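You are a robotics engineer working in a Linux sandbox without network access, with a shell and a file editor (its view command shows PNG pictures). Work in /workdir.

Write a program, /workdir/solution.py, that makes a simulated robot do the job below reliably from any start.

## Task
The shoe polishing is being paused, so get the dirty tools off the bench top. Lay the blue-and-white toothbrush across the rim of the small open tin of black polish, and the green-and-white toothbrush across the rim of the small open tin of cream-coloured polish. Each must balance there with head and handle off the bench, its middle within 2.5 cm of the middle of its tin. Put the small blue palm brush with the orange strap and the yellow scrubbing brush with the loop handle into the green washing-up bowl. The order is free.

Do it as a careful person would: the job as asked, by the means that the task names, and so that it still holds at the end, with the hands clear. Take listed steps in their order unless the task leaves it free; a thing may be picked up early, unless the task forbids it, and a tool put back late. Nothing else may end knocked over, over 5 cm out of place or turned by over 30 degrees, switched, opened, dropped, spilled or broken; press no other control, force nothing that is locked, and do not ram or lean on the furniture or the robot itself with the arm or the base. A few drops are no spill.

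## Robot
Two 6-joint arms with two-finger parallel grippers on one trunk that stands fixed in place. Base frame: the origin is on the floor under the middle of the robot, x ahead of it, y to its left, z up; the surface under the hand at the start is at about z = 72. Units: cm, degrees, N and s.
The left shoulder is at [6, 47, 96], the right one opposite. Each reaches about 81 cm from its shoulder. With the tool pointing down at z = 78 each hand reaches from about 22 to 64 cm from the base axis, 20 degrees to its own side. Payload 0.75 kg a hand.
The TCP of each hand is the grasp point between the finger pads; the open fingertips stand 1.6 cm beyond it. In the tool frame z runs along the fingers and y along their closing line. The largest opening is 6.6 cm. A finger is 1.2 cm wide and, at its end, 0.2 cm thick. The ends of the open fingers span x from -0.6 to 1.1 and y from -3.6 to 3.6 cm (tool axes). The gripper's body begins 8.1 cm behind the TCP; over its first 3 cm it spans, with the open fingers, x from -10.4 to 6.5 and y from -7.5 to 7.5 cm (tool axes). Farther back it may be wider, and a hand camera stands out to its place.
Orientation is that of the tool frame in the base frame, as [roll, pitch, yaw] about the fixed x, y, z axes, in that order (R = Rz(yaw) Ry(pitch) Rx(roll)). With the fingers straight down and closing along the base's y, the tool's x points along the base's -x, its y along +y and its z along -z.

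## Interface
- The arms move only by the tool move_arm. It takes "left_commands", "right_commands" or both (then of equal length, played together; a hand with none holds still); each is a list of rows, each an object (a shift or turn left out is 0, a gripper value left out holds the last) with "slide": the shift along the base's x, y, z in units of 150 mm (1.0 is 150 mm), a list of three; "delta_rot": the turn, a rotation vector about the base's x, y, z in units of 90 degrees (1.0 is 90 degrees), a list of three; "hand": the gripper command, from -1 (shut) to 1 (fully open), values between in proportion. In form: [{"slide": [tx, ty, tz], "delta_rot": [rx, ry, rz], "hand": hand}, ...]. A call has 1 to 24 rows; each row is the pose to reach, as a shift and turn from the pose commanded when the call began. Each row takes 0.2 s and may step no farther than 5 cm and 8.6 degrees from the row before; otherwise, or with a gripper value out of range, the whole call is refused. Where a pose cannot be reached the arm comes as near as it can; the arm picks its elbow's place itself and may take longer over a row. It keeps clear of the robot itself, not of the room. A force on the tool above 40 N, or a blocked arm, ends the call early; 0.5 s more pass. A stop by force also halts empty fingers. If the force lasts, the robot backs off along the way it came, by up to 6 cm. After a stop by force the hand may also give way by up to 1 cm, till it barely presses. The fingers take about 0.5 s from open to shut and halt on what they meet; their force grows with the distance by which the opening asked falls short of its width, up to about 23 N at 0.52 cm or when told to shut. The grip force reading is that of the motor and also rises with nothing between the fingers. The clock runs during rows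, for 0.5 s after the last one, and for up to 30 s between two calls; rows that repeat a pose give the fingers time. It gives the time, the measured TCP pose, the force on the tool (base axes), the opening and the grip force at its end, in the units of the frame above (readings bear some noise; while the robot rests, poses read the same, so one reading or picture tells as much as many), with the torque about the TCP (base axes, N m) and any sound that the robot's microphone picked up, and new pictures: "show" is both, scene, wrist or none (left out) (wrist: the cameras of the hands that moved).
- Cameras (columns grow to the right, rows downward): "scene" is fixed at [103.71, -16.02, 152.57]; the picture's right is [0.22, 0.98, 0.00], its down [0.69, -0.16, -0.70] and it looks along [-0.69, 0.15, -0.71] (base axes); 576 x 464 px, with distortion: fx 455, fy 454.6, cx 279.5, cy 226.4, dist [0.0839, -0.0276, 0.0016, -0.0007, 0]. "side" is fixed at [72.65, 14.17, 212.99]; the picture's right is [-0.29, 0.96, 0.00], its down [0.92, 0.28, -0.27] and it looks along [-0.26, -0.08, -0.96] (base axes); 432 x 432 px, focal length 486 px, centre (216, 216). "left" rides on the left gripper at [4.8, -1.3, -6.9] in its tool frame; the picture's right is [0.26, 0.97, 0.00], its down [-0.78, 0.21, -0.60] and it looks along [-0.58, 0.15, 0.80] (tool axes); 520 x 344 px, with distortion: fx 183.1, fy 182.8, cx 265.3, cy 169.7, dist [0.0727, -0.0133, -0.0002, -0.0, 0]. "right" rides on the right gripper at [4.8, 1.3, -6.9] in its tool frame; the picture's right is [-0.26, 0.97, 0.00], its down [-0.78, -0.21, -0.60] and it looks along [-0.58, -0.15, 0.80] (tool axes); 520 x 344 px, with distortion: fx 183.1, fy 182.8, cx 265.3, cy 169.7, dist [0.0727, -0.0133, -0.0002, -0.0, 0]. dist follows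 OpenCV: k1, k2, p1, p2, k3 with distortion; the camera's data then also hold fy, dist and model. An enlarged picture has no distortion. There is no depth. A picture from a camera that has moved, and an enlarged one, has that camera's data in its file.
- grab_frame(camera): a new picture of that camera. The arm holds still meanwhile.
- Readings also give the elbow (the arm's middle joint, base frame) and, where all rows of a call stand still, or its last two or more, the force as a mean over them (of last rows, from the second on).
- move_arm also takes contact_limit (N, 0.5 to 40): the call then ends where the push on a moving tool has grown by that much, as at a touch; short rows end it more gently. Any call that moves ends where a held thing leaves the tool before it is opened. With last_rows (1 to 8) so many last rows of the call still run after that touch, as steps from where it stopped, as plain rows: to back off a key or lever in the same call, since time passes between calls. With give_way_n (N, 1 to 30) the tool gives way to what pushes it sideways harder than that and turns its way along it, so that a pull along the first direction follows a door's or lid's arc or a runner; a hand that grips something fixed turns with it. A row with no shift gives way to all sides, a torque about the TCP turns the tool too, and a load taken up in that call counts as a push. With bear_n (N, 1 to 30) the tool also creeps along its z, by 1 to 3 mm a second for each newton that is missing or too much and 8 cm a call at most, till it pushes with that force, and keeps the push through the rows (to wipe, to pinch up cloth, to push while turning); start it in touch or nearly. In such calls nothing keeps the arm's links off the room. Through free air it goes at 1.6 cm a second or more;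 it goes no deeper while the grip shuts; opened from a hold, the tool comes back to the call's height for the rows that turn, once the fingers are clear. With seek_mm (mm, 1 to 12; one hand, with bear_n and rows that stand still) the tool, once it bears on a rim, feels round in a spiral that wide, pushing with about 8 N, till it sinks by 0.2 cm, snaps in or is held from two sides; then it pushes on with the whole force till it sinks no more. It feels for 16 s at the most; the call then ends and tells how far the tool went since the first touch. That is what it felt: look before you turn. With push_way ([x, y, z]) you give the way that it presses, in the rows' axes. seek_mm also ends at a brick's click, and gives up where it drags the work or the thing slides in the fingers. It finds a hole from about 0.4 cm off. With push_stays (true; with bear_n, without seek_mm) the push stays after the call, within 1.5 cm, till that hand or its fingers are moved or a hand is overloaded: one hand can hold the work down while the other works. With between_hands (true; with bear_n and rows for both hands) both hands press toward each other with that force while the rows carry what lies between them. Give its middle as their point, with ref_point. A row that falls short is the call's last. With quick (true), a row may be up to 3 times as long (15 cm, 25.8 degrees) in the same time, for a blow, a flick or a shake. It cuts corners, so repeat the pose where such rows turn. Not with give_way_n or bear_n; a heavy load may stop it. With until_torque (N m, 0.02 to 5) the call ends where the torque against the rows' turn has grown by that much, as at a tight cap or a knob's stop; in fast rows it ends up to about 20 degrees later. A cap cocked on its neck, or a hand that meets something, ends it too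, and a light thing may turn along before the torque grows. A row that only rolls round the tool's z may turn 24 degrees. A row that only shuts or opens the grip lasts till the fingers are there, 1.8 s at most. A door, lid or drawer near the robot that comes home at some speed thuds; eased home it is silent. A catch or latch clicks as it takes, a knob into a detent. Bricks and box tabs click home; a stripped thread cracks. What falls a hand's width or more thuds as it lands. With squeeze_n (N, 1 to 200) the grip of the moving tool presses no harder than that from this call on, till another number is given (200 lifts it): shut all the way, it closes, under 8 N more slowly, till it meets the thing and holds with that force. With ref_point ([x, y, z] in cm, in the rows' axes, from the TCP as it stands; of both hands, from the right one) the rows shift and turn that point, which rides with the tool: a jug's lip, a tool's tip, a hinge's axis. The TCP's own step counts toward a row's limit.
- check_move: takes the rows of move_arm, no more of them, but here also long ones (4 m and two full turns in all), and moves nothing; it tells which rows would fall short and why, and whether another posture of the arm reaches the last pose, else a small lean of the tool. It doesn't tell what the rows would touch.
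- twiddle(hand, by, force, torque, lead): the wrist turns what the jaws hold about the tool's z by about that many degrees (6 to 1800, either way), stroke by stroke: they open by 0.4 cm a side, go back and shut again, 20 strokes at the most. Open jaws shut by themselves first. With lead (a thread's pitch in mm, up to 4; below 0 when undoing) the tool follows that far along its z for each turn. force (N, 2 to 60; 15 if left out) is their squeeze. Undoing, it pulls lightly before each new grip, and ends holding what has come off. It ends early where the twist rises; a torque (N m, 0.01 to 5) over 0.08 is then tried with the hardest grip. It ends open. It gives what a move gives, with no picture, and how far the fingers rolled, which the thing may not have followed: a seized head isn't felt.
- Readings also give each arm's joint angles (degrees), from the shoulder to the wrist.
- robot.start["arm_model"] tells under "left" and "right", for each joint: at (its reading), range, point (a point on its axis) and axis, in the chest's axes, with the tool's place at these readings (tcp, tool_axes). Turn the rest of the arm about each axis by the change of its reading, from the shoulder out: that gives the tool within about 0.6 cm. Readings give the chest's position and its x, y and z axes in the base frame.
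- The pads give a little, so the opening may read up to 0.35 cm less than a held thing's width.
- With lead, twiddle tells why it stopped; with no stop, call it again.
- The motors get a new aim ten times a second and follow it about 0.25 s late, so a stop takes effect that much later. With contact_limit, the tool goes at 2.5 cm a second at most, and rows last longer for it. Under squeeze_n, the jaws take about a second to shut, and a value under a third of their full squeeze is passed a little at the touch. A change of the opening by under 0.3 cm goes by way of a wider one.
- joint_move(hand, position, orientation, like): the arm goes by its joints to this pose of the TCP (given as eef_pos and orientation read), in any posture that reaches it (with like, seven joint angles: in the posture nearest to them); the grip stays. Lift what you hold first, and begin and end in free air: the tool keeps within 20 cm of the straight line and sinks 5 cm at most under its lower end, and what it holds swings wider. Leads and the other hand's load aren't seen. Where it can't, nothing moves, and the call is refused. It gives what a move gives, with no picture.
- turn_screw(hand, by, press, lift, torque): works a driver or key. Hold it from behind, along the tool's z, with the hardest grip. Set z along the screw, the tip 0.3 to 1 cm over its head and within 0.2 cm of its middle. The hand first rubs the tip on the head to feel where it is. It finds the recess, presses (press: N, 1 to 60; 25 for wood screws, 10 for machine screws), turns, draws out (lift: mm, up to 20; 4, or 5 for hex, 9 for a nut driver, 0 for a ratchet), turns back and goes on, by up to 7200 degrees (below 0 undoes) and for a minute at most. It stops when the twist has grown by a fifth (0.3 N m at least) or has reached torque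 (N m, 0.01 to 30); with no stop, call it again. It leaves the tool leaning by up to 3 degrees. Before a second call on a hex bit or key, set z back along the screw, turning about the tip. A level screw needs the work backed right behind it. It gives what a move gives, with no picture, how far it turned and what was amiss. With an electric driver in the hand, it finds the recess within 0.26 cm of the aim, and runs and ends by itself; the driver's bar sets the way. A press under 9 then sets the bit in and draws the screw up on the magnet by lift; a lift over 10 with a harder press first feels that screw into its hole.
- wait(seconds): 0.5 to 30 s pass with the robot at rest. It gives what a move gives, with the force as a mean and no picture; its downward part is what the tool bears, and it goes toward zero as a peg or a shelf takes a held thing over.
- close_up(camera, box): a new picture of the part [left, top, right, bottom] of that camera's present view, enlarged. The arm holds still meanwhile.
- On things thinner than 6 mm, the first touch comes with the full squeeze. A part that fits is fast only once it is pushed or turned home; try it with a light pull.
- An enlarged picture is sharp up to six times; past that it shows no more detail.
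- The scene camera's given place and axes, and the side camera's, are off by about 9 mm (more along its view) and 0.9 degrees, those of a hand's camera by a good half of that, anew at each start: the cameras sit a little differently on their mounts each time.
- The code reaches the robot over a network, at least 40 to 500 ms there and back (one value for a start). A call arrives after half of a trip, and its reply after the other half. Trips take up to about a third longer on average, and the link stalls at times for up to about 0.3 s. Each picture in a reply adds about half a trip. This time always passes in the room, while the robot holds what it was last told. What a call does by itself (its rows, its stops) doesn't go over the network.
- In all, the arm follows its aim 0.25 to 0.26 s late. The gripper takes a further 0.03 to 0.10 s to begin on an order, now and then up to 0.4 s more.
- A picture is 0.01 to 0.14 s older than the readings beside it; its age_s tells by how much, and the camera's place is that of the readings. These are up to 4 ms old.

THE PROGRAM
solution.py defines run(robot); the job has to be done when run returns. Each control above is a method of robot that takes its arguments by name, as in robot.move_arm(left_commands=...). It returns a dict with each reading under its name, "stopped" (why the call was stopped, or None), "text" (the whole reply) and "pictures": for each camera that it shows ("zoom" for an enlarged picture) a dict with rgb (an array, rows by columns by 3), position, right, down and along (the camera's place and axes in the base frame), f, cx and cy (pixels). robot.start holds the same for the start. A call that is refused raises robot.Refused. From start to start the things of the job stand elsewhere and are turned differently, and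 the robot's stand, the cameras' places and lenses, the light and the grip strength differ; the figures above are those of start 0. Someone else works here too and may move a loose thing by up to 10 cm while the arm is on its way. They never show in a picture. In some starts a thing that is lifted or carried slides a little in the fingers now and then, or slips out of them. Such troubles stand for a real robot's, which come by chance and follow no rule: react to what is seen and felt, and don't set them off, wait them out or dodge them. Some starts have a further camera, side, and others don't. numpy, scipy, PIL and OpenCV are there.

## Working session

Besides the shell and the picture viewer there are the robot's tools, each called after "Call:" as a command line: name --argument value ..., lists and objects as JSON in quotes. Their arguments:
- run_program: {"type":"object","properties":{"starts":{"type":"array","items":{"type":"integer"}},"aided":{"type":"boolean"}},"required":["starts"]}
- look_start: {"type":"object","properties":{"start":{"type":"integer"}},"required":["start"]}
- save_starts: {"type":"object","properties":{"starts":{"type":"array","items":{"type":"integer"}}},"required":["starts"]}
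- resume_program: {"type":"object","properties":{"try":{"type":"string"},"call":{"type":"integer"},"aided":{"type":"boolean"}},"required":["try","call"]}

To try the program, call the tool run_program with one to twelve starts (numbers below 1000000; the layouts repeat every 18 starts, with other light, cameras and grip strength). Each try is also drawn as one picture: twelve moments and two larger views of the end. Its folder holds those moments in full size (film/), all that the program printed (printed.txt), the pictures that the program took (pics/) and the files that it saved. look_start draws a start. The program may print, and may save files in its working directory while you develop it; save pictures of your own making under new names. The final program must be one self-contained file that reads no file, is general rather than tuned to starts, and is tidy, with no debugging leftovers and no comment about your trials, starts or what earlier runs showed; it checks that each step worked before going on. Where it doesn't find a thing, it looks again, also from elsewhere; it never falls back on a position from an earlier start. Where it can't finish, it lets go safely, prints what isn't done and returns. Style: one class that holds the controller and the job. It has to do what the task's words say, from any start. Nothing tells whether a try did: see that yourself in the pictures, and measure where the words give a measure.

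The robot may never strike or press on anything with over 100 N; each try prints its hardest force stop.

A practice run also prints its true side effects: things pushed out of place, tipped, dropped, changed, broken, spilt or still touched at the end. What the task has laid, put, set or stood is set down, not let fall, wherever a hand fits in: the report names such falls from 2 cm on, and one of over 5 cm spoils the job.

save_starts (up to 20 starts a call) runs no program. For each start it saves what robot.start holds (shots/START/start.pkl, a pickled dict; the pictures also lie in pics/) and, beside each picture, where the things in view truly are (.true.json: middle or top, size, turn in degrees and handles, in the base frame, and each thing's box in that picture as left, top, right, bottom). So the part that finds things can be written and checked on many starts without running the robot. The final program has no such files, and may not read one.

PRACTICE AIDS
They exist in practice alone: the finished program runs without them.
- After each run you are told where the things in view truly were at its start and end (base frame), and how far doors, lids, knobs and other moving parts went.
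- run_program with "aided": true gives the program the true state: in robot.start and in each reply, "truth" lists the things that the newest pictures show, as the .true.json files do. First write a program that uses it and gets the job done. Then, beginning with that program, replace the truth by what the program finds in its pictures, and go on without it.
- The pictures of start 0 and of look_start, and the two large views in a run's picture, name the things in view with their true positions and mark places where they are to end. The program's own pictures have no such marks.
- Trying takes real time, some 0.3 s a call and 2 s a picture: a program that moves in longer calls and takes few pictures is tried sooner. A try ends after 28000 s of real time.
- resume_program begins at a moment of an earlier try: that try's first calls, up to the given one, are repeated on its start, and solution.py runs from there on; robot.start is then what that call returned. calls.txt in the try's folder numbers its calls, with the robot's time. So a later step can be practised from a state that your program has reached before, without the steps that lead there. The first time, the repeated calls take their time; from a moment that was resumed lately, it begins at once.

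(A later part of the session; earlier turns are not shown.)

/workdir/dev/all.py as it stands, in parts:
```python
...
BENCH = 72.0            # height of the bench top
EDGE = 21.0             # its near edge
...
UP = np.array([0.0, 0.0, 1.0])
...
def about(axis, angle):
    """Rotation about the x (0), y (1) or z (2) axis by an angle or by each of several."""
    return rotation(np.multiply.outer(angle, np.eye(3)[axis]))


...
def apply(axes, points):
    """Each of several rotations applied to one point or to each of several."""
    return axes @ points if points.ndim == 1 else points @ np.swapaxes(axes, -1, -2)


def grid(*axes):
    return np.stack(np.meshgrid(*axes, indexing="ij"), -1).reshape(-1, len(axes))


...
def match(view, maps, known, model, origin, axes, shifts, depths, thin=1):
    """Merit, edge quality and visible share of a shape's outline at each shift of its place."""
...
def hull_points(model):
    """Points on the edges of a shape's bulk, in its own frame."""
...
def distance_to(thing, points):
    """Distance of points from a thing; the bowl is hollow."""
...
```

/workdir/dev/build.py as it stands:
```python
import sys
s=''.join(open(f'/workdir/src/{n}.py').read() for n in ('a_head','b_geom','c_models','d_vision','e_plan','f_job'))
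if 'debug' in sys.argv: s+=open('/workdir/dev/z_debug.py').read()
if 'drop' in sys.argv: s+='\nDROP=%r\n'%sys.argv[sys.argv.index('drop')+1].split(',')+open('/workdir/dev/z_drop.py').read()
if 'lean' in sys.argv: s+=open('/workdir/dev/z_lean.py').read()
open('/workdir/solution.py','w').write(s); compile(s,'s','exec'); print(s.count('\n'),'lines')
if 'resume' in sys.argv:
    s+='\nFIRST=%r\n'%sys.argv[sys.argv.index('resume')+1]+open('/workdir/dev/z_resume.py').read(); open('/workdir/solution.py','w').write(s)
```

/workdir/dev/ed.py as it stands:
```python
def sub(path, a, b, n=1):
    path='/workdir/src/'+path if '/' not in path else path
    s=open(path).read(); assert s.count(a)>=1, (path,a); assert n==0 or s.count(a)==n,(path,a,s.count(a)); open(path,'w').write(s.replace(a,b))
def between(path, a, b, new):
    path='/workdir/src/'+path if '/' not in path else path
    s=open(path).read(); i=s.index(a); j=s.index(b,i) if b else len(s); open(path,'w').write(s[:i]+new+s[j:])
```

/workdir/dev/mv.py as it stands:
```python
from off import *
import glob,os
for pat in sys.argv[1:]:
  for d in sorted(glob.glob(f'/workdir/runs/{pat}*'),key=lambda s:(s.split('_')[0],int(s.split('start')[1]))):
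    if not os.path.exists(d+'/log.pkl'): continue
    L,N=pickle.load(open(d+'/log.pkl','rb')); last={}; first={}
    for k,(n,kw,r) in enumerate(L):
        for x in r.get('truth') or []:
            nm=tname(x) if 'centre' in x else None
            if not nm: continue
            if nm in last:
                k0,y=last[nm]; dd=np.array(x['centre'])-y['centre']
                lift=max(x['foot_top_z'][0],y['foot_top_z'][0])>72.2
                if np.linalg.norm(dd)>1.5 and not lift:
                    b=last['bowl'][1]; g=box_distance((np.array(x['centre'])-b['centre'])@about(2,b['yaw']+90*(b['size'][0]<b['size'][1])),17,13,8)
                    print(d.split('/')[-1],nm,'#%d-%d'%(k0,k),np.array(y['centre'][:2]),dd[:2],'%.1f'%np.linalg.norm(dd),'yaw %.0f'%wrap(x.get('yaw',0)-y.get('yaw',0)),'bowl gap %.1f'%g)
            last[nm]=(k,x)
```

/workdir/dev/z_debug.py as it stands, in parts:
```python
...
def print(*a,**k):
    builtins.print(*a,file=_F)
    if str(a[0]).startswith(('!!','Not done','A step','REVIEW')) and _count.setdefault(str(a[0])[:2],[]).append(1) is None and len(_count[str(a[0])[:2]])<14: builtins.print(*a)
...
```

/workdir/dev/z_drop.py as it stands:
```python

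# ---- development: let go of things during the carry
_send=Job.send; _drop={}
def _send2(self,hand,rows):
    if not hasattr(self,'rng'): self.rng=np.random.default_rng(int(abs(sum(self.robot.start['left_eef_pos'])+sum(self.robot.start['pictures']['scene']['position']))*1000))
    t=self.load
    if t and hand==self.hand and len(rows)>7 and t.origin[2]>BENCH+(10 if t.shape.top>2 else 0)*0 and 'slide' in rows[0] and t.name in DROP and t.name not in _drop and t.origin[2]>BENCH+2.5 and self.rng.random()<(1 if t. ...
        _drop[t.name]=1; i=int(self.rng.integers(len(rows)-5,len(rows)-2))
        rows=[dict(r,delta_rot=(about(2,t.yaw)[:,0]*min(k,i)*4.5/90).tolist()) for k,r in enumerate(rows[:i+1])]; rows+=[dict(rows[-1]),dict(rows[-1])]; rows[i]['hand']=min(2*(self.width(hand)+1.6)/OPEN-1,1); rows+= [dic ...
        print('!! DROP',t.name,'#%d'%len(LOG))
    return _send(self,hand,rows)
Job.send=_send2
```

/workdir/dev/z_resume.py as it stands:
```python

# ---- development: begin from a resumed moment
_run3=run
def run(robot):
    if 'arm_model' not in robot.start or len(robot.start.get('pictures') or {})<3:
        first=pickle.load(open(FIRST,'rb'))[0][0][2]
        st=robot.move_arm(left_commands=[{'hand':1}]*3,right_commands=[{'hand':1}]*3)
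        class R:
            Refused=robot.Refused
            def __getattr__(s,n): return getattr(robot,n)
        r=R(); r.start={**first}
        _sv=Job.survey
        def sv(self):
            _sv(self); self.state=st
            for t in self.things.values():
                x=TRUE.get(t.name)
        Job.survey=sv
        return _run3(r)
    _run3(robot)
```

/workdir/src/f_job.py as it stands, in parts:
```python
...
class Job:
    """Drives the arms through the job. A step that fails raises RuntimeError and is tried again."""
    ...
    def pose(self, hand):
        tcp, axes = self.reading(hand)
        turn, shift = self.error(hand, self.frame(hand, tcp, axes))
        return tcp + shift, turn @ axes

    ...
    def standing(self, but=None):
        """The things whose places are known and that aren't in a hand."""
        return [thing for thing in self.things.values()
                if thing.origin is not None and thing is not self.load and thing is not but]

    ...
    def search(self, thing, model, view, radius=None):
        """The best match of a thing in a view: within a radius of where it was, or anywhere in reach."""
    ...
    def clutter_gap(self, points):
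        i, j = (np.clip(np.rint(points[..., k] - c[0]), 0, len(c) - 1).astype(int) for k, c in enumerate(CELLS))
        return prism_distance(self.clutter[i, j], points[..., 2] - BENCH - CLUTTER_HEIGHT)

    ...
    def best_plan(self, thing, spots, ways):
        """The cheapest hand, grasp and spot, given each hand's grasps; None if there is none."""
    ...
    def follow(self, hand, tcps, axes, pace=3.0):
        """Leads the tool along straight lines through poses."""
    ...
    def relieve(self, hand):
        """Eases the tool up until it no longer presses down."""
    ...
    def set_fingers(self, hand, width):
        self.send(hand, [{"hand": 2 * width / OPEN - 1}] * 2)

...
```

```bash
cd /workdir; grep -v "NOT SEEN" runs/020_start55/dbg.txt | awk '/#108 /{p=1} p' | grep -vE "^      #.*w3\.[78]" | head -90 | cut -c1-165; python3 dev/mv.py 020 2>/dev/null | tail; cd dev; python3 mv.py 020
```

```text
  #108 seen right green toothbrush [ 37.16 -31.41  72.  ] 273 q0.88 v0.98 c1.00  err [0.19 0.11] 1 tilt 0 z [72.0, 73.7] [ 1.44 -2.67 -1.52  0.17  0.   -0.01]
  #110 seen right green toothbrush [ 33.2 -34.1  72. ] 279 q0.84 v0.69 c1.00  err [0.3 0.1] 3 tilt 0 z [72.0, 73.7] [ 1.41 -2.62 -1.5   0.16  0.   -0.01]
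!! #110 pick  the green toothbrush has moved
PLAN green toothbrush right cream tin cost 0.6 take 0.4 [-0.99  0.    1.61] [-0.28  0.   -0.96] [ 50.44 -23.24  74.  ] 270
  #115 seen right green toothbrush [ 33.11 -34.19  72.  ] 278 q0.90 v1.00 c1.00  err [0.27 0.08] 3 tilt 0 z [72.0, 73.7] [ 1.5  -2.77 -1.46  0.14  0.01  0.01]
  #117 seen right green toothbrush [ 32.96 -33.79  72.  ] 279 q0.90 v0.95 c1.00  err [0.13 0.25] 2 tilt 0 z [72.0, 73.7] [ 2.04 -2.45 -2.18  0.16 -0.11  0.02]
      #124 t190.5 r n3 d[-0.11 -0.02 -0.35] ->[32.87, -32.89, 73.56] F[-10.2, -5.6, 21.4] w3.68 
  #125 touch -0.024227660607422763
      #126 t192.8 r n2 d[0 0 0] ->[32.31, -33.05, 73.79] F[7.6, 2.0, -4.8] w1.23 
      #127 t194.4 r n5 d[0. 0. 4.] ->[32.33, -33.0, 77.68] F[3.8, 2.0, -12.3] w1.17 
  picked, width 1.17
  spot cost 0.0 [ 50.38 -23.18  74.  ] 270
      #128 t196.4 r n11 d[ 0.  0. 16.] ->[32.54, -32.93, 87.01] F[2.2, 0.1, 7.0] w0.01 stopped in row 7 (right hand): the held thing left the tool; the commanded pos
!! #128 send slipped green toothbrush
      #129 t197.6 r n2 d[0 0 0] ->[32.52, -32.94, 86.93] F[-0.7, -0.1, 4.6] w2.41 
      #130 t201.9 r n19 d[-1.23 -1.72 15.05] ->[31.18, -34.74, 100.83] F[-0.2, -0.8, -8.6] w2.41 
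      #131 t203.1 r n2 d[0 0 0] ->[31.22, -34.69, 100.91] F[-1.3, -1.7, -8.7] w6.57 
  #132 seen right green toothbrush [ 28.36 -32.46  72.  ] 269 q0.90 v0.81 c1.00  err [ 0.86 -0.46] 1 tilt 11 z [71.9, 73.8] [ 1.82 -2.2  -1.89  0.11 -0.08  0.02]
PLAN green toothbrush right cream tin cost 1.1 take 1.0 [-0.86  0.    1.56] [-0.41  0.   -0.91] [ 50.87 -22.98  74.  ] 320
  #135 seen right green toothbrush [ 27.31 -31.66  72.  ] -89 q0.90 v1.00 c1.00  err [0.07 0.44] 2 tilt 11 z [71.9, 73.8] [ 2.8  -2.04 -2.34  0.2  -0.11 -0.  ]
  #137 seen right green toothbrush [ 27.51 -30.94  72.  ] -89 q0.84 v0.97 c0.99  err [-0.1   1.01] 2 tilt 11 z [71.9, 73.8] [ 4.46 -2.01 -3.08  0.09 -0.17  0.02]
  #145 touch 0.11921379651823827
      #146 t224.6 r n2 d[0 0 0] ->[27.04, -30.17, 74.64] F[-2.7, 0.2, -4.1] w0.00 
!! #146 pick  the fingers missed the green toothbrush
      #147 t225.7 r n2 d[0 0 0] ->[27.05, -30.17, 74.66] F[-2.7, 1.1, -2.0] w2.40 
      #148 t227.3 r n5 d[0.01 0.01 4.  ] ->[26.86, -30.22, 78.23] F[-0.5, 1.7, -10.6] w2.40 
PLAN green toothbrush right cream tin cost 2.2 take 2.2 [-1.14  0.19  1.92] [-0.14 -0.17 -0.98] [ 50.31 -23.05  74.  ] 270
  #151 seen right green toothbrush [ 27.9  -31.71  72.  ] -92 q0.87 v0.97 c1.00  err [-0.56  0.99] 2 tilt 0 z [72.0, 73.7] [ 6.27 -1.92 -3.34  0.17 -0.   -0.01]
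  #153 seen right green toothbrush [ 27.93 -31.51  72.  ] -92 q0.86 v0.96 c1.00  err [-0.27  0.85] 2 tilt 0 z [72.0, 73.7] [ 5.71 -2.18 -3.42  0.27  0.19 -0.09]
  #161 touch -0.16742994921217758
      #162 t244.6 r n2 d[0 0 0] ->[27.38, -30.57, 74.03] F[0.5, 2.2, -4.9] w1.26 
      #163 t246.1 r n5 d[-0.02  0.01  4.  ] ->[27.23, -30.57, 77.94] F[-1.8, -0.1, -10.8] w0.01 
!! #163 send slipped green toothbrush
      #164 t247.3 r n2 d[0 0 0] ->[27.24, -30.53, 78.0] F[-2.4, 0.0, -10.3] w2.40 
      #165 t248.8 r n5 d[-0.02  0.01  4.  ] ->[27.31, -30.47, 81.9] F[-2.2, -0.9, -11.8] w2.40 
      #166 t253.8 r n22 d[-1.37 -2.08 20.18] ->[26.68, -32.27, 102.15] F[-0.3, -1.7, -9.2] w2.40 
      #167 t255.0 r n2 d[0 0 0] ->[26.62, -32.25, 102.23] F[-0.5, 0.5, -9.6] w6.57 
  #168 seen right green toothbrush [ 26.18 -30.08  72.  ] 264 q0.89 v1.00 c1.00  err [-0.22  1.12] -0 tilt 11 z [71.9, 73.8] [ 5.02 -1.93 -2.99  0.18  0.13 -0.06]
PLAN green toothbrush right cream tin cost 2.2 take 2.2 [-1.14  0.19  1.92] [-0.14 -0.17 -0.98] [ 50.41 -23.07  74.  ] 270
  #172 seen right green toothbrush [ 26.17 -30.9   72.  ] -94 q0.84 v0.96 c1.00  err [-0.1   0.46] 1 tilt 11 z [71.9, 73.8] [ 3.98 -2.11 -3.03  0.24  0.15 -0.06]
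  #174 seen right green toothbrush [ 26.39 -30.89  72.  ] -93 q0.77 v0.91 c1.00  err [-0.01  0.31] 2 tilt 11 z [71.9, 73.8] [ 3.42 -2.02 -2.96  0.22  0.16 -0.06]
  #180 touch -0.11448220916504681
      #181 t275.9 r n2 d[0 0 0] ->[26.3, -30.09, 74.56] F[-0.6, 0.0, -11.0] w0.00 
!! #181 pick  the fingers missed the green toothbrush
      #182 t277.2 r n2 d[0 0 0] ->[26.26, -30.08, 74.6] F[0.8, 0.6, -8.1] w2.42 
      #183 t278.8 r n5 d[-0.01  0.    4.  ] ->[26.18, -30.09, 78.53] F[-2.8, -0.6, -10.5] w2.42 
PLAN green toothbrush right cream tin cost 2.7 take 2.5 [-1.57  0.21  2.08] [-0.28 -0.17 -0.95] [ 50.17 -23.09  74.  ] 250
  #187 seen right green toothbrush [ 26.   -30.26  72.  ] -95 q0.89 v0.76 c1.00  err [0.59 0.44] 2 tilt 0 z [72.0, 73.7] [ 1.7  -2.18 -2.51  0.2  -0.01 -0.1 ]
  #189 seen right green toothbrush [ 26.06 -30.43  72.  ] -94 q0.90 v0.65 c1.00  err [0.42 0.59] 2 tilt 0 z [72.0, 73.7] [ 2.27 -1.96 -2.39  0.23 -0.14 -0.12]
      #196 t299.3 r n3 d[ 0.04 -0.04 -0.35] ->[26.33, -29.0, 74.07] F[-13.8, -8.3, 19.3] w3.65 
  #197 touch -0.12561425978272212
      #198 t301.8 r n2 d[0 0 0] ->[26.25, -29.12, 74.7] F[-1.0, 0.3, -4.0] w0.01 
!! #198 pick  the fingers missed the green toothbrush
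      #199 t303.0 r n2 d[0 0 0] ->[26.28, -29.11, 74.71] F[1.0, 0.1, -1.6] w2.41 
      #200 t304.6 r n5 d[0.   0.01 4.  ] ->[26.2, -29.16, 78.37] F[2.1, 1.6, -11.2] w2.41 
PLAN green toothbrush right cream tin cost 7.7 take 7.5 [-1.09  0.19  2.08] [-0.64 -0.13 -0.75] [ 50.33 -23.08  74.  ] 270
  #203 seen right green toothbrush [ 25.98 -29.71  72.  ] -94 q0.85 v0.63 c1.00  err [0.87 0.58] 2 tilt 11 z [71.9, 73.8] [ 0.87 -2.62 -2.51  0.33 -0.17 -0.19]
  #205 seen right green toothbrush [ 26.24 -29.58  72.  ] 266 q0.79 v0.60 c1.00  err [0.84 0.84] 1 tilt 11 z [71.9, 73.8] [ 1.67 -2.3  -2.81  0.38 -0.38 -0.34]
      #211 t318.8 r n3 d[ 0.07 -0.02 -0.35] ->[26.34, -28.88, 74.48] F[-5.2, -5.3, 18.9] w3.67 
  #212 touch 0.07635300934140332
      #213 t321.1 r n2 d[0 0 0] ->[26.29, -29.02, 75.04] F[4.6, 4.2, -12.2] w0.00 
!! #213 pick  the fingers missed the green toothbrush
      #214 t322.2 r n2 d[0 0 0] ->[26.28, -29.02, 75.05] F[6.4, 1.8, -10.8] w2.36 
      #215 t323.8 r n5 d[0.01 0.01 4.  ] ->[26.41, -28.99, 79.01] F[7.4, 2.1, -11.5] w2.36 
PLAN green toothbrush right cream tin cost 7.7 take 7.4 [-0.63  0.12  1.7 ] [-0.64 -0.13 -0.75] [ 49.98 -22.91  74.  ] 230
  #219 seen right green toothbrush [ 25.68 -30.68  72.  ] -94 q0.91 v1.00 c1.00  err [0.76 0.79] 1 tilt 11 z [71.9, 73.8] [ 2.21 -3.26 -3.22  0.37 -0.11 -0.24]
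  #221 seen right green toothbrush [ 26.02 -29.77  72.  ] -94 q0.86 v1.00 c1.00  err [0.63 1.  ] 1 tilt 11 z [71.9, 73.8] [ 3.09 -2.74 -3.34  0.4  -0.39 -0.22]
      #227 t343.9 r n3 d[ 0.    0.08 -0.35] ->[25.91, -29.29, 74.11] F[-7.9, -10.8, 23.1] w3.67 
  #228 touch 0.19861137344962287
      #229 t346.2 r n2 d[0 0 0] ->[25.76, -29.3, 74.86] F[2.1, 1.4, -8.7] w0.00 
!! #229 pick  the fingers missed the green toothbrush
== #229 green toothbrush NOT DONE t 346.2 cpu 36
      #230 t348.0 r n6 d[0.01 0.02 6.  ] ->[26.07, -29.21, 80.96] F[8.0, 3.6, -7.7] w0.00 
      #231 t352.4 r n19 d[  6.53 -15.45  25.25] ->[32.69, -44.47, 106.2] F[-5.4, 0.1, -8.9] w0.00 
  #237 seen side bowl [39.99  0.07 72.  ] 90 q0.90 v1.00 c1.00  err [-0.15  0.29] 1 tilt 0 z [72.0, 87.0] [-0.    0.1  -0.16 -0.06  0.04 -0.04]
  #237 seen side palm brush [38.29  4.66 72.5 ] 29 q0.96 v1.00 c0.98  err [0.3  0.57] 2 tilt 0 z [72.4, 75.3] [-0.01  0.03 -0.14 -0.05  0.04 -0.06]
  #237 seen side bowl [40.11  0.17 72.  ] 90 q0.90 v1.00 c1.00  err [-0.04  0.25] 1 tilt 0 z [72.0, 87.0] [-0.    0.04 -0.14 -0.06  0.05 -0.06]
  #237 seen scene scrubbing brush [39.91 -4.16 72.5 ] 43 q0.95 v0.81 c1.00  err [0.3  0.05] -1 tilt 0 z [72.4, 80.8] [-0.27 -0.55 -0.16 -0.02 -0.17 -0.54]
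  #237 seen side black tin [50.32 40.38 72.  ] -0 q0.84 v0.73 c1.00  err [-0.04  0.53] -0 tilt 0 z [72.0, 74.0] [-0.05  0.04 -0.12 -0.06  0.04 -0.18]
  #237 seen side blue toothbrush [49.39 39.38 74.  ] -80 q0.92 v1.00 c1.00  err [0.01 0.46] 0 tilt 16 z [73.8, 75.8] [-0.05  0.04 -0.13 -0.06  0.04 -0.19]
REVIEW ['green toothbrush']
PLAN green toothbrush right cream tin cost 9.1 take 2.5 [-1.63  0.21  2.08] [ 0.28 -0.17 -0.95] [ 49.88 -22.21  74.  ] 150
  #240 seen right green toothbrush [ 26.   -31.61  72.  ] 264 q0.84 v0.86 c0.97  err [0.8  0.86] 2 tilt 11 z [71.9, 73.8] [ 4.24 -4.83 -2.46  0.4  -0.11 -0.2 ]
  #242 seen right green toothbrush [ 26.33 -31.05  72.  ] -94 q0.81 v0.84 c1.00  err [0.85 0.69] 2 tilt 11 z [71.9, 73.8] [ 3.63 -4.34 -2.26  0.6   0.12 -0.35]
  #250 touch -0.0507503149804478
      #251 t379.7 r n2 d[0 0 0] ->[25.94, -29.61, 74.57] F[-1.6, -1.6, -3.2] w1.21 
      #252 t381.3 r n5 d[-0.02  0.01  4.  ] ->[26.1, -29.49, 78.46] F[2.8, 1.8, -10.2] w1.21 
  picked, width 1.21
  spot cost 6.7 [ 49.92 -22.23  74.  ] 150
      #253 t384.1 r n11 d[-0.02  0.01 16.  ] ->[26.33, -29.28, 94.35] F[0.9, -0.8, -10.1] w1.21 
020_start46 blue toothbrush #82-83 [38.8 35. ] [-3.2 -4.5] 5.5 yaw -1 bowl gap 17.5
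020_start50 scrubbing brush #48-49 [ 38.8 -32. ] [-3.8 -6. ] 7.1 yaw -1 bowl gap 23.8
020_start51 blue toothbrush #75-76 [46.2 42.6] [ 1.5 -8.5] 8.6 yaw 1 bowl gap 15.3
020_start55 green toothbrush #108-109 [ 37.5 -31.5] [-4.6 -2.7] 5.3 yaw 6 bowl gap 17.3
020_start46 blue toothbrush #82-83 [38.8 35. ] [-3.2 -4.5] 5.5 yaw -1 bowl gap 17.5
020_start50 scrubbing brush #48-49 [ 38.8 -32. ] [-3.8 -6. ] 7.1 yaw -1 bowl gap 23.8
020_start51 blue toothbrush #75-76 [46.2 42.6] [ 1.5 -8.5] 8.6 yaw 1 bowl gap 15.3
020_start55 green toothbrush #108-109 [ 37.5 -31.5] [-4.6 -2.7] 5.3 yaw 6 bowl gap 17.3
```

```bash
cd /workdir; grep -E "^      #(11[89]|12[0-6]|13[89]|14[0-6]|17[5-9]|18[01]|19[0-8]|20[6-9]|21[0-3]) " runs/020_start55/dbg.txt | cut -c1-120; cat dev/an.py | head -40
```

```text
      #118 t183.1 r n3 d[-0.35  0.44  0.  ] ->[32.58, -32.99, 78.3] F[-4.5, -0.8, 2.8] w3.74 
      #119 t184.6 r n5 d[ 0.12  0.08 -3.5 ] ->[32.36, -32.95, 74.79] F[-6.3, -2.4, 6.6] w3.74 
      #120 t185.8 r n3 d[ 0.35  0.04 -0.35] ->[32.64, -32.88, 74.41] F[-8.0, -3.3, 7.1] w3.74 
      #121 t187.0 r n3 d[ 0.07 -0.03 -0.35] ->[32.67, -32.89, 74.05] F[-9.3, -2.3, 6.8] w3.74 
      #122 t188.2 r n3 d[ 0.04 -0.02 -0.35] ->[32.89, -32.87, 73.75] F[-2.3, -1.2, 4.6] w3.74 
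      #123 t189.4 r n3 d[-0.18 -0.04 -0.35] ->[32.82, -32.89, 73.59] F[-6.1, -4.5, 10.8] w3.75 
      #124 t190.5 r n3 d[-0.11 -0.02 -0.35] ->[32.87, -32.89, 73.56] F[-10.2, -5.6, 21.4] w3.68 
      #125 t191.7 r n3 d[0.   0.   1.55] ->[32.31, -33.08, 73.7] F[4.9, 1.3, -12.1] w3.77 
      #126 t192.8 r n2 d[0 0 0] ->[32.31, -33.05, 73.79] F[7.6, 2.0, -4.8] w1.23 
      #138 t214.9 r n3 d[-0.12  0.76  0.  ] ->[26.9, -30.07, 77.26] F[-5.0, -2.9, 2.0] w3.80 
      #139 t216.1 r n3 d[0.36 0.06 0.  ] ->[27.13, -30.03, 77.34] F[-7.9, -3.4, 5.7] w3.80 
      #140 t217.6 r n5 d[ 0.13  0.02 -2.7 ] ->[27.4, -29.93, 74.72] F[-6.2, -2.5, 8.8] w3.80 
      #141 t218.8 r n3 d[-0.14 -0.08 -0.35] ->[27.38, -30.01, 74.34] F[-3.8, -1.9, 6.8] w3.80 
      #142 t219.9 r n3 d[-0.12  0.   -0.35] ->[27.21, -30.05, 74.0] F[-5.3, -2.9, 7.5] w3.80 
      #143 t221.1 r n3 d[ 0.05  0.04 -0.35] ->[27.38, -30.03, 73.68] F[-3.6, -3.2, 7.2] w3.80 
      #144 t222.3 r n3 d[-0.12  0.02 -0.35] ->[27.46, -30.0, 73.66] F[-7.7, -9.9, 23.9] w3.84 
      #145 t223.4 r n3 d[0.01 0.01 1.7 ] ->[27.0, -30.18, 74.29] F[5.3, 4.1, -11.6] w3.78 
      #146 t224.6 r n2 d[0 0 0] ->[27.04, -30.17, 74.64] F[-2.7, 0.2, -4.1] w0.00 
      #175 t268.9 r n5 d[-0.02 -0.15 -2.89] ->[26.5, -29.89, 75.09] F[2.7, 3.1, 6.6] w3.79 
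      #176 t270.1 r n3 d[ 0.05 -0.12 -0.35] ->[26.36, -30.15, 74.61] F[-1.0, 0.1, 6.9] w3.79 
      #177 t271.3 r n3 d[ 0.19  0.14 -0.35] ->[26.29, -30.26, 74.3] F[-6.2, -6.0, 6.6] w3.79 
      #178 t272.4 r n3 d[ 0.26  0.25 -0.35] ->[26.56, -30.12, 73.9] F[-6.4, -7.0, 9.3] w3.76 
      #179 t273.6 r n3 d[-0.01  0.11 -0.35] ->[26.62, -30.11, 73.87] F[-8.6, -13.2, 26.2] w3.70 
      #180 t274.7 r n3 d[-0.01  0.    1.84] ->[26.3, -30.1, 74.51] F[0.9, -0.4, -11.3] w3.80 
      #181 t275.9 r n2 d[0 0 0] ->[26.3, -30.09, 74.56] F[-0.6, 0.0, -11.0] w0.00 
      #190 t292.0 r n3 d[-0.75  0.04  0.  ] ->[26.37, -29.03, 79.09] F[4.7, 1.4, 0.4] w3.79 
      #191 t293.6 r n5 d[-0.1 -0.  -3.5] ->[26.13, -29.09, 75.63] F[1.6, -0.3, 4.9] w3.79 
      #192 t294.7 r n3 d[ 0.15  0.06 -0.35] ->[26.02, -29.16, 75.21] F[-4.4, -2.9, 7.6] w3.79 
      #193 t295.9 r n3 d[ 0.26  0.13 -0.35] ->[26.21, -29.11, 74.82] F[-5.4, -4.4, 6.8] w3.79 
      #194 t297.0 r n3 d[ 0.07  0.08 -0.35] ->[26.22, -29.01, 74.45] F[-7.2, -5.2, 6.9] w3.79 
      #195 t298.2 r n3 d[ 0.06 -0.02 -0.35] ->[26.24, -28.99, 74.1] F[-8.0, -4.5, 8.8] w3.77 
      #196 t299.3 r n3 d[ 0.04 -0.04 -0.35] ->[26.33, -29.0, 74.07] F[-13.8, -8.3, 19.3] w3.65 
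      #197 t300.5 r n3 d[0.   0.01 1.43] ->[26.07, -29.21, 74.33] F[-0.1, 1.4, -11.1] w3.82 
      #198 t301.8 r n2 d[0 0 0] ->[26.25, -29.12, 74.7] F[-1.0, 0.3, -4.0] w0.01 
      #206 t312.6 r n3 d[-0.12  0.46  0.  ] ->[25.97, -28.97, 78.6] F[-3.3, -2.4, 1.4] w3.81 
      #207 t314.1 r n5 d[ 0.2   0.07 -3.09] ->[26.08, -28.86, 75.63] F[-6.5, -1.8, 8.2] w3.81 
      #208 t315.3 r n3 d[ 0.09 -0.05 -0.35] ->[26.37, -28.81, 75.3] F[-0.3, 0.9, 6.6] w3.81 
      #209 t316.4 r n3 d[-0.2  -0.1  -0.35] ->[25.98, -28.98, 74.98] F[-8.2, -0.6, 6.8] w3.81 
      #210 t317.6 r n3 d[ 0.2   0.07 -0.35] ->[26.11, -28.89, 74.6] F[-7.1, -1.5, 9.4] w3.81 
      #211 t318.8 r n3 d[ 0.07 -0.02 -0.35] ->[26.34, -28.88, 74.48] F[-5.2, -5.3, 18.9] w3.67 
      #212 t319.9 r n3 d[0.01 0.01 1.41] ->[26.26, -28.96, 74.97] F[7.6, 2.6, -13.5] w3.79 
      #213 t321.1 r n2 d[0 0 0] ->[26.29, -29.02, 75.04] F[4.6, 4.2, -12.2] w0.00 
from off import *
import glob,re
for pat in sys.argv[1:]:
  for d in sorted(glob.glob(f'/workdir/runs/{pat}*'),key=lambda s:(s.split('_')[0],int(s.split('start')[1]))):
    L,N=pickle.load(open(d+'/log.pkl','rb')); print('---',d.split('/')[-1]); last={}
    for k,(n,kw,r) in enumerate(L):
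        for x in r.get('truth') or []:
            nm=tname(x) if 'centre' in x else None
            if nm is None and x['name'] in('sponge','bamboo lacing stick'): nm=x['name']
            if not nm: continue
            if nm in last:
                k0,y=last[nm]; dd=np.array(x['centre'])-y['centre']
                lift=max(x['foot_top_z'][0],y['foot_top_z'][0])>72.2 if 'foot_top_z' in x else 0
                if np.linalg.norm(dd)>(1 if nm in GOALS else .29) and not(nm in GOALS and lift): print('   moved',nm,'#%d-%d'%(k0,k),dd,'yaw %.0f'%wrap(x.get('yaw',0)-y.get('yaw',0)))
            last[nm]=(k,x)
    txt=open(d+'/dbg.txt').read().splitlines()
    print('   touch',[round(float(l.split()[-1]),1) if l.split()[-1]!='None' else None for l in txt if ' touch ' in l])
    print('   plans',[re.search(r'cost \S+ take \S+',l).group(0)[5:].replace(' take ','/') for l in txt if l.startswith('PLAN')])
    for l in txt:
        m=re.search(r' load .* at \[(.*?)\].* err \[(.*?)\] (\S+) tilt (\S+) z \[(.*?),',l)
        if m:
            at=[float(v) for v in m.group(1).split()]; e=[float(v) for v in m.group(2).split()]; dz=float(m.group(5))-at[2]
            if np.hypot(*e)>.8 or abs(dz)>1.2 or float(m.group(4))>13: print('  ',l[:150])
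        if l.startswith('!!') or 'stopped' in l: print('  ',l[:170])
```

```bash
cd /workdir/dev; cat > tmp.py <<'E'
import glob,re,numpy as np
R=[]
for d in sorted(glob.glob('/workdir/runs/0[012]*')):
    if d.split('/')[-1]<'007': continue
    try: T=open(d+'/dbg.txt').read().splitlines()
    except: continue
    mv=[];name=None;rec=None
    for l in T:
        m=re.match(r'      #(\d+) t\S+ (\w) n\d+ d\[(.*?)\] ->\[(.*?)\] F\[(.*?)\] w(\S+)',l)
        if m: mv.append((int(m[1]),[float(x) for x in m[3].split()],eval(m[4]),eval(m[5]),float(m[6])))
        if l.startswith('PLAN'): name=l.split()[2]; rec=None; armed=True
        if m and name=='toothbrush' and armed and m[3].strip()=='0 0 0' and mv[-1][4]<2 and mv[-1][2][2]<77:
            armed=False; zs=[x[2][2] for x in mv[-6:]]; f=max(x[3][2] for x in mv[-6:])
            rec=[d.split('/')[-1],mv[-1][0],mv[-1][2][0],mv[-1][2][1],zs[-1]-min(zs),f,mv[-1][4],'ok']; R.append(rec)
        if rec and l.startswith('!!') and ('slipped' in l or 'missed' in l): rec[-1]=l[3:40]; rec=None
r=np.array([x[4] for x in R]); print(len(R),np.percentile(r,[50,75,90,97]))
for x in R:
    if x[4]>.2 or x[-1]!='ok': print(x[0],x[1],'%.0f %.0f rise %.2f F %.0f w %.2f'%tuple(x[2:7]),x[7])
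E
python3 tmp.py
```

```text
240 [0.04   0.07   0.12   0.3166]
008_start14 147 51 -29 rise 0.30 F 11 w 1.14 ok
009_start23 83 38 39 rise 0.05 F 11 w 1.31 #84 pick RuntimeError the blue toothb
009_start23 133 47 -29 rise 0.02 F 10 w 1.23 #134 pick RuntimeError the green toot
009_start23 154 47 -28 rise 0.05 F 11 w 1.24 #156 pick RuntimeError the green toot
009_start24 124 41 -38 rise 0.05 F 16 w 1.24 #125 pick RuntimeError the green toot
009_start26 82 37 46 rise 0.24 F 17 w 1.26 ok
009_start27 91 45 42 rise 0.08 F 17 w 1.30 #93 place RuntimeError the blue tooth
009_start28 99 29 40 rise 0.33 F 15 w 1.27 ok
010_start0 124 43 -38 rise 0.01 F 10 w 1.24 #128 place RuntimeError the green too
010_start1 116 37 -30 rise 0.07 F 20 w 1.25 #118 place RuntimeError the green too
010_start2 122 51 -38 rise 0.06 F 11 w 1.23 #125 place RuntimeError the green too
010_start3 150 50 -36 rise 0.01 F 14 w 1.25 #154 place RuntimeError the green too
010_start5 110 39 38 rise 0.04 F 12 w 1.27 #113 place RuntimeError the blue toot
010_start5 137 42 -28 rise 0.02 F 14 w 1.23 #140 place RuntimeError the green too
013_start36 111 43 -38 rise 0.07 F 19 w 1.26 #114 send slipped green toothbrush
016_start15 99 46 45 rise 0.00 F 16 w 1.28 #102 send slipped blue toothbrush
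016_start8 89 36 46 rise 0.22 F 18 w 1.27 ok
017_start0 151 43 -38 rise 0.07 F 12 w 1.26 #153 send slipped green toothbrush
018_start16 194 38 40 rise 0.35 F 22 w 1.25 ok
020_start52 89 38 40 rise 0.23 F 20 w 1.27 ok
020_start53 89 36 38 rise 0.32 F 23 w 1.28 ok
020_start55 126 32 -33 rise 0.23 F 21 w 1.23 #128 send slipped green toothbrush
020_start55 146 27 -30 rise 0.98 F 24 w 0.00 #146 pick  the fingers missed the gre
020_start55 162 27 -31 rise 0.19 F 16 w 1.26 #163 send slipped green toothbrush
020_start55 181 26 -30 rise 0.69 F 26 w 0.00 #181 pick  the fingers missed the gre
020_start55 198 26 -29 rise 0.63 F 19 w 0.01 #198 pick  the fingers missed the gre
020_start55 213 26 -29 rise 0.56 F 19 w 0.00 #213 pick  the fingers missed the gre
020_start55 229 26 -29 rise 0.75 F 23 w 0.00 #229 pick  the fingers missed the gre
020_start55 251 26 -30 rise 0.21 F 18 w 1.21 ok
```

```bash
cd /workdir/dev; cat > tmp.py <<'E'
from ed import *
between('f_job.py','    def relieve(','    def set_fingers(','''    def relieve(self, hand):
        """Eases the tool up until it no longer presses down, learning the arm's stiffness on the way."""
        force, stiffness = self.state[hand + "_ft_force"][2], 38.0
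        for _ in range(5):
            if force < -1:
                break
            tcp, axes = self.pose(hand)
            step, before = (force + 5) / stiffness, force
            self.follow(hand, tcp + step * UP, axes)
            force = self.state[hand + "_ft_force"][2]
            stiffness = np.clip((before - force) / step, 17, 50)

''')
E
python3 tmp.py; cd ..; cp runs/020_start55/log.pkl dev/first55.pkl; python3 dev/build.py debug resume /workdir/dev/first55.pkl; grep -n "^2[01][0-9] " runs/020_start55/calls.txt | head -3; python3 - <<'E'
import re
T=[l for l in open('/workdir/runs/020_start55/calls.txt')]
print([l.strip() for l in T if re.search(r' (27[6-9]|28[01])\.',l)])
E
```

```text
1521 lines
200:200 304.6 s move_arm
201:201 305.7 s move_arm
202:202 307.5 s move_arm
['182 277.2 s move_arm', '183 278.8 s move_arm', '184 279.8 s move_arm']
```

Call:
resume_program --try "020_start55" --call 183 --aided true

```text
start 55: the program ran to its end; ended at 399 s after 88 calls; force stops 0; side effects: none; picture: runs/021_start55/film.png
truly, at the start (base frame, cm): toothbrush middle [42.2, 37.9, 72.8], turned -90.0 degrees; tin of black polish middle [50.3, 39.6, 73.0], turned 113.0 degrees; toothbrush middle [37.5, -31.5, 72.8], turned -90.0 degrees; tin of clear polish middle [50.1, -22.8, 73.0], turned 165.0 degrees; blue palm brush middle [30.2, 32.8, 73.4], turned 24.0 degrees; washing up bowl middle [40.0, 0.0, 79.5], turned -90.0 degrees; scrubbing brush middle [29.0, -38.4, 76.2], turned -72.0 degrees; bamboo lacing stick middle [62.0, 17.5, 72.2], turned 65.0 degrees
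truly, at the end (base frame, cm): toothbrush middle [49.5, 38.8, 74.8], turned -81.0 degrees; tin of black polish middle [50.3, 39.6, 73.0], turned 114.0 degrees; toothbrush middle [49.9, -23.4, 74.8], turned -103.0 degrees; tin of clear polish middle [50.3, -22.9, 73.0], turned 168.0 degrees; blue palm brush middle [38.4, 4.1, 73.8], turned 30.0 degrees; washing up bowl middle [40.0, 0.0, 79.5], turned -90.0 degrees; scrubbing brush middle [39.6, -4.5, 76.6], turned 44.0 degrees; shoe cleaner spray trigger middle [55.9, -48.1, 90.0], turned to -0.0 degrees (shut 0.0, open 20.0); shoe cleaner spray middle [57.0, -51.0, 83.2], turned -70.0 degrees; sponge middle [60.0, -40.0, 73.6]
truly, parts that move: shoe cleaner spray trigger turns from 0 (shut) to 20 (open) degrees: -0 at the start, -0 to -0 on the way, -0 at the end
!! #7 pick lost palm brush
!! #21 pick lost scrubbing brush
!! #35 pick  the blue toothbrush has moved
!! #39 pick  the blue toothbrush has moved
!! #43 pick  the green toothbrush has moved
REVIEW []
```

```bash
cd /workdir; grep -v "NOT SEEN" runs/021_start55/dbg.txt | awk '/#33 /{p=1} p' | cut -c1-140 | head -75
```

```text
      #33 t325.7 l n2 d[0 0 0] ->[33.18, 45.11, 106.36] F[5.9, 0.0, -0.3] w3.79 
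      #34 t329.4 l n16 d[  9.08  -4.3  -19.75] ->[41.68, 40.93, 86.92] F[-14.2, 3.7, 1.0] w3.79 
  #35 seen left blue toothbrush [48.67 46.43 72.  ] 103 q0.62 v0.66 c1.00  err [-0.83  7.63] -176 tilt 16 z [73.8, 75.8] [-2.09 -1.54 -1.15 
!! #35 pick  the blue toothbrush has moved
PLAN blue toothbrush left black tin cost 0.0 take 0.0 [-1.9  0.   1.6] [ 0.  0. -1.] [50.31 40.95 74.  ] 100
      #36 t330.8 l n2 d[0 0 0] ->[41.72, 40.91, 86.94] F[-11.7, 3.4, 1.4] w3.79 
      #37 t335.8 l n22 d[ 6.36  3.   -0.28] ->[48.1, 43.69, 86.55] F[-15.9, -0.1, -0.8] w3.79 
      #38 t337.6 l n6 d[ 1.02  0.71 -0.05] ->[49.17, 44.48, 86.42] F[-11.5, 0.6, 2.0] w3.79 
  #39 seen left blue toothbrush [49.73 38.83 74.  ] 280 q0.79 v1.00 c0.76  err [0.23 0.03] 1 tilt 16 z [73.8, 75.8] [-1.92 -1.5  -0.95  0.03
!! #39 pick  the blue toothbrush has moved
== #39 blue toothbrush done t 337.6 cpu 17
PLAN green toothbrush right cream tin cost 0.5 take 0.4 [-0.99  0.    1.61] [-0.28  0.   -0.96] [ 50.92 -22.96  74.  ] 270
      #40 t342.0 l n14 d[-16.2    0.54  19.58] ->[33.44, 45.08, 105.47] F[0.5, -0.2, -8.6] w3.79 
      #41 t343.1 r n2 d[0 0 0] ->[33.12, -45.15, 106.39] F[3.2, -0.6, -3.3] w3.81 
      #42 t346.9 r n16 d[  5.26  12.45 -20.13] ->[38.29, -32.74, 87.02] F[0.1, -0.7, 5.9] w3.81 
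  #43 seen right green toothbrush [ 32.79 -33.82  72.  ] 279 q0.83 v0.89 c1.00  err [-0.01 -0.22] 4 tilt 11 z [71.9, 73.8] [ 1.98 -1.52  0.0
!! #43 pick  the green toothbrush has moved
PLAN green toothbrush right cream tin cost 0.6 take 0.4 [-0.99  0.    1.61] [-0.28  0.   -0.96] [ 50.92 -22.96  74.  ] 270
      #44 t348.5 r n2 d[0 0 0] ->[38.27, -32.74, 86.99] F[0.1, -1.9, 5.7] w3.81 
      #45 t350.1 r n5 d[-5.26 -2.6  -0.73] ->[32.83, -35.32, 85.54] F[12.8, 4.3, -3.5] w3.81 
  #46 seen right green toothbrush [ 32.49 -33.38  72.  ] 280 q0.90 v0.95 c1.00  err [-0.16  0.19] 3 tilt 11 z [71.9, 73.8] [ 2.26 -1.56 -1.4
      #47 t352.0 r n5 d[-0.37  2.85 -7.93] ->[32.81, -32.49, 78.37] F[2.8, -0.4, 6.8] w3.81 
  #48 seen right green toothbrush [ 32.64 -33.02  72.  ] 278 q0.85 v0.95 c1.00  err [-0.21  0.62] 3 tilt 11 z [71.9, 73.8] [ 3.63 -1.81 -1.6
      #49 t353.6 r n3 d[-0.37  0.48  0.  ] ->[32.07, -32.23, 78.19] F[-10.6, -5.1, 3.2] w3.81 
      #50 t354.8 r n3 d[0.37 0.22 0.  ] ->[32.41, -31.91, 78.15] F[-10.7, -5.5, 3.9] w3.81 
      #51 t356.3 r n5 d[ 0.03 -0.1  -3.47] ->[32.46, -31.87, 74.85] F[-2.4, -0.3, 7.5] w3.81 
      #52 t357.5 r n3 d[-0.02 -0.14 -0.35] ->[32.44, -31.89, 74.46] F[-2.3, 0.2, 6.7] w3.81 
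      #53 t358.6 r n3 d[ 0.   -0.12 -0.35] ->[32.68, -32.04, 74.16] F[-0.2, 0.3, 6.2] w3.81 
      #54 t359.8 r n3 d[-0.24  0.03 -0.35] ->[32.54, -32.03, 73.78] F[-0.8, -0.4, 4.7] w3.81 
      #55 t361.1 r n3 d[-0.1   0.02 -0.35] ->[32.43, -31.99, 73.57] F[2.0, -1.5, 11.9] w3.80 
      #56 t362.3 r n3 d[-0.    0.    0.44] ->[32.36, -32.05, 73.53] F[1.3, 1.5, -0.1] w3.80 
      #57 t363.4 r n3 d[-0.    0.    0.18] ->[32.19, -32.1, 73.58] F[2.8, 2.8, -2.9] w3.76 
  #57 touch -0.012340358557906939
      #58 t364.6 r n2 d[0 0 0] ->[32.17, -32.1, 73.58] F[3.1, 1.5, -0.5] w1.24 
      #59 t366.2 r n5 d[-0.  0.  4.] ->[32.02, -32.15, 77.14] F[7.7, 3.0, -10.6] w1.24 
  picked, width 1.24
  spot cost 0.0 [ 50.67 -22.96  74.  ] 270
      #60 t369.2 r n12 d[-0.  0. 18.] ->[32.06, -32.14, 94.86] F[-0.1, 1.2, -9.9] w1.24 
      #61 t371.8 r n10 d[18.32 10.1   0.28] ->[50.54, -22.08, 95.67] F[-19.3, -8.8, -4.3] w1.24 
      #62 t373.9 r n8 d[ -0.16   0.05 -15.09] ->[50.38, -22.09, 81.0] F[-0.9, -0.2, 5.6] w1.24 
  #63 load right at [ 50.68 -23.02  79.42] w 1.24 err [0.18 0.08] 2 tilt 29 z [74.0, 84.7]
  #63 seen right cream tin [ 49.96 -22.51  72.  ] -0 q0.93 v0.30 c1.00  err [0.07 0.34] -0 tilt 0 z [72.0, 74.0] [ 3.27 -1.86 -1.53  0.12 -0
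  spot cost 0.0 [ 50.07 -23.05  74.  ] 260
      #64 t375.4 r n4 d[-0.43 -0.02  0.  ] ->[49.59, -22.28, 79.36] F[15.6, 6.5, -4.8] w1.24 
      #65 t376.6 r n3 d[0.36 0.18 0.  ] ->[49.84, -22.11, 79.25] F[16.1, 7.5, -5.4] w1.24 
      #66 t378.1 r n5 d[ 0.11  0.01 -2.56] ->[50.57, -21.76, 78.56] F[3.4, 1.8, 5.6] w1.24 
      #67 t379.5 r n4 d[-0.62 -0.34 -1.87] ->[49.92, -22.02, 76.75] F[4.7, 2.2, 6.2] w1.23 
      #68 t380.7 r n3 d[ 0.03 -0.08 -0.35] ->[49.61, -22.18, 76.08] F[-15.6, -6.9, 4.7] w1.23 
      #69 t381.8 r n3 d[ 0.34  0.08 -0.35] ->[49.8, -22.13, 75.71] F[-11.8, -4.4, 6.6] w1.23 
      #70 t383.0 r n3 d[ 0.16  0.03 -0.35] ->[49.89, -22.08, 75.31] F[-13.0, -5.9, 6.9] w1.23 
      #71 t384.1 r n3 d[ 0.07 -0.02 -0.35] ->[50.18, -22.1, 75.28] F[-11.6, -4.4, 8.4] w1.23 
      #72 t385.3 r n3 d[-0.    0.   -0.35] ->[50.29, -22.05, 75.27] F[-16.3, -8.3, 12.4] w1.23 
      #73 t386.5 r n3 d[-0.    0.    0.46] ->[50.3, -22.04, 75.28] F[-9.3, -4.1, 5.6] w1.23 
      #74 t387.6 r n3 d[-0.    0.    0.62] ->[50.04, -22.12, 75.31] F[-7.8, -2.9, 1.6] w1.23 
      #75 t388.8 r n3 d[-0.    0.    0.39] ->[49.94, -22.17, 75.33] F[-3.9, -1.7, -0.8] w1.23 
      #76 t389.9 r n3 d[-0.    0.    0.25] ->[49.87, -22.23, 75.32] F[-1.2, -1.2, -3.7] w1.23 
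  #76 touch -0.3163135481253647
      #77 t391.1 r n2 d[0 0 0] ->[49.75, -22.26, 75.31] F[-8.1, -1.5, -1.4] w3.43 
      #78 t392.7 r n5 d[-0.  0.  5.] ->[49.55, -22.39, 79.14] F[-2.6, -0.8, -8.5] w3.43 
      #79 t393.8 r n3 d[0.2  0.13 1.17] ->[49.93, -22.24, 80.51] F[5.1, 2.4, -7.8] w3.43 
  #80 seen right green toothbrush [ 49.74 -23.15  74.  ] -102 q0.71 v0.96 c1.00  err [-0.16  0.25] 1 tilt 4 z [73.9, 75.7] [ 3.16 -1.8  -1.4
== #80 green toothbrush done t 393.8 cpu 19
      #81 t398.4 r n18 d[-17.04 -22.75  25.48] ->[33.87, -44.45, 107.36] F[0.6, 1.0, -9.3] w3.43 
  #87 seen side bowl [39.8   0.18 72.  ] 91 q0.89 v1.00 c1.00  err [-0.33  0.25] 1 tilt 0 z [72.0, 87.0] [ 0.02  0.18 -0.06 -0.08  0.03  0.0
  #87 seen side palm brush [38.09  4.65 72.5 ] 31 q0.96 v1.00 c0.99  err [-0.07  0.52] 1 tilt 0 z [72.4, 75.3] [ 0.02  0.14 -0.06 -0.08  0.0
  #87 seen side bowl [39.88  0.16 72.  ] 90 q0.89 v1.00 c1.00  err [-0.26  0.23] 1 tilt 0 z [72.0, 87.0] [ 0.02  0.14 -0.06 -0.09  0.04  0.0
  #87 seen scene scrubbing brush [39.58 -4.14 72.5 ] 43 q0.95 v0.81 c0.99  err [-0.02  0.39] -1 tilt 0 z [72.4, 80.8] [-0.18 -0.47 -0.07  0.
  #87 seen side black tin [50.   40.54 72.  ] -0 q0.84 v0.76 c1.00  err [-0.29  0.76] -0 tilt 0 z [72.0, 74.0] [ 0.01  0.14 -0.08 -0.09  0.0
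  #87 seen side blue toothbrush [49.24 39.51 74.  ] 280 q0.92 v1.00 c1.00  err [-0.03  0.35] 1 tilt 16 z [73.8, 75.8] [-0.05  0.1  -0.19 -0.
  #87 seen scene cream tin [ 50.47 -22.62  72.  ] -0 q0.95 v0.77 c0.99  err [-0.06  0.35] -0 tilt 0 z [72.0, 74.0] [-0.22 -0.48 -0.12  0.06 
  #87 seen scene green toothbrush [ 50.02 -23.12  74.  ] -102 q0.88 v1.00 c0.83  err [-0.03  0.22] 1 tilt 4 z [73.9, 75.7] [-0.24 -0.46 -0.1
REVIEW []
```

```bash
cd /workdir/dev; cat > z_near.py <<'E'

# ---- development: first set each thing down at an awkward place on the bench
_pl=Job.plan; _rs=Job.relay_spots; _seen={}
def _rng(self):
    if not hasattr(self,'rng'): self.rng=np.random.default_rng(int(abs(sum(self.robot.start['left_eef_pos'])+sum(self.robot.start['pictures']['scene']['position']))*1000))
    return self.rng
def _pl2(self,t):
    p=_pl(self,t)
    if p and t.name not in _seen and ('tooth' in t.name or _rng(self).random()<.5):
        r=_rng(self); s=1 if t.origin[1]>0 else -1
        x,y,yaws=grid(np.arange(23,34,1.5),s*np.arange(18,52,2),np.arange(0,360,30)).T
        o=np.c_[x,y,np.full(len(x),BENCH)]; P=o[:,None]+apply(about(2,yaws),hull_points(t.shape))
        gap=np.min([distance_to(u,P).min(1) for u in self.standing(but=t)]+[self.clutter_gap(P).min(1)],0)
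        ok=(gap>3)&(P[...,0].min(1)>EDGE-1)&(np.linalg.norm(o-t.origin,axis=1)<22)
        sp=SimpleNamespace(goal=None,origins=o[ok],yaws=yaws[ok],cost=(x[ok]-23)*1.5+r.uniform(0,40,ok.sum()))
        q=self.best_plan(t,sp,{p.hand:[p.grasp]})
        if q:
            _seen[t.name]=SimpleNamespace(goal=None,origins=q.origin[None],yaws=np.array([q.yaw]),cost=np.zeros(1)); print('!! NEAR',t.name,q.origin[:2],q.yaw); return q
    _seen.setdefault(t.name,None)
    return p
Job.plan=_pl2
def _rs2(self,t,taker):
    if self.load is t and _seen.get(t.name): sp,_seen[t.name]=_seen[t.name],None; return sp
    return _rs(self,t,taker)
Job.relay_spots=_rs2
E
sed -i "s|^if 'lean' in sys.argv.*|&\nif 'near' in sys.argv: s+=open('/workdir/dev/z_near.py').read()|" build.py; cd ..; python3 dev/build.py debug near
```

```text
1546 lines
```

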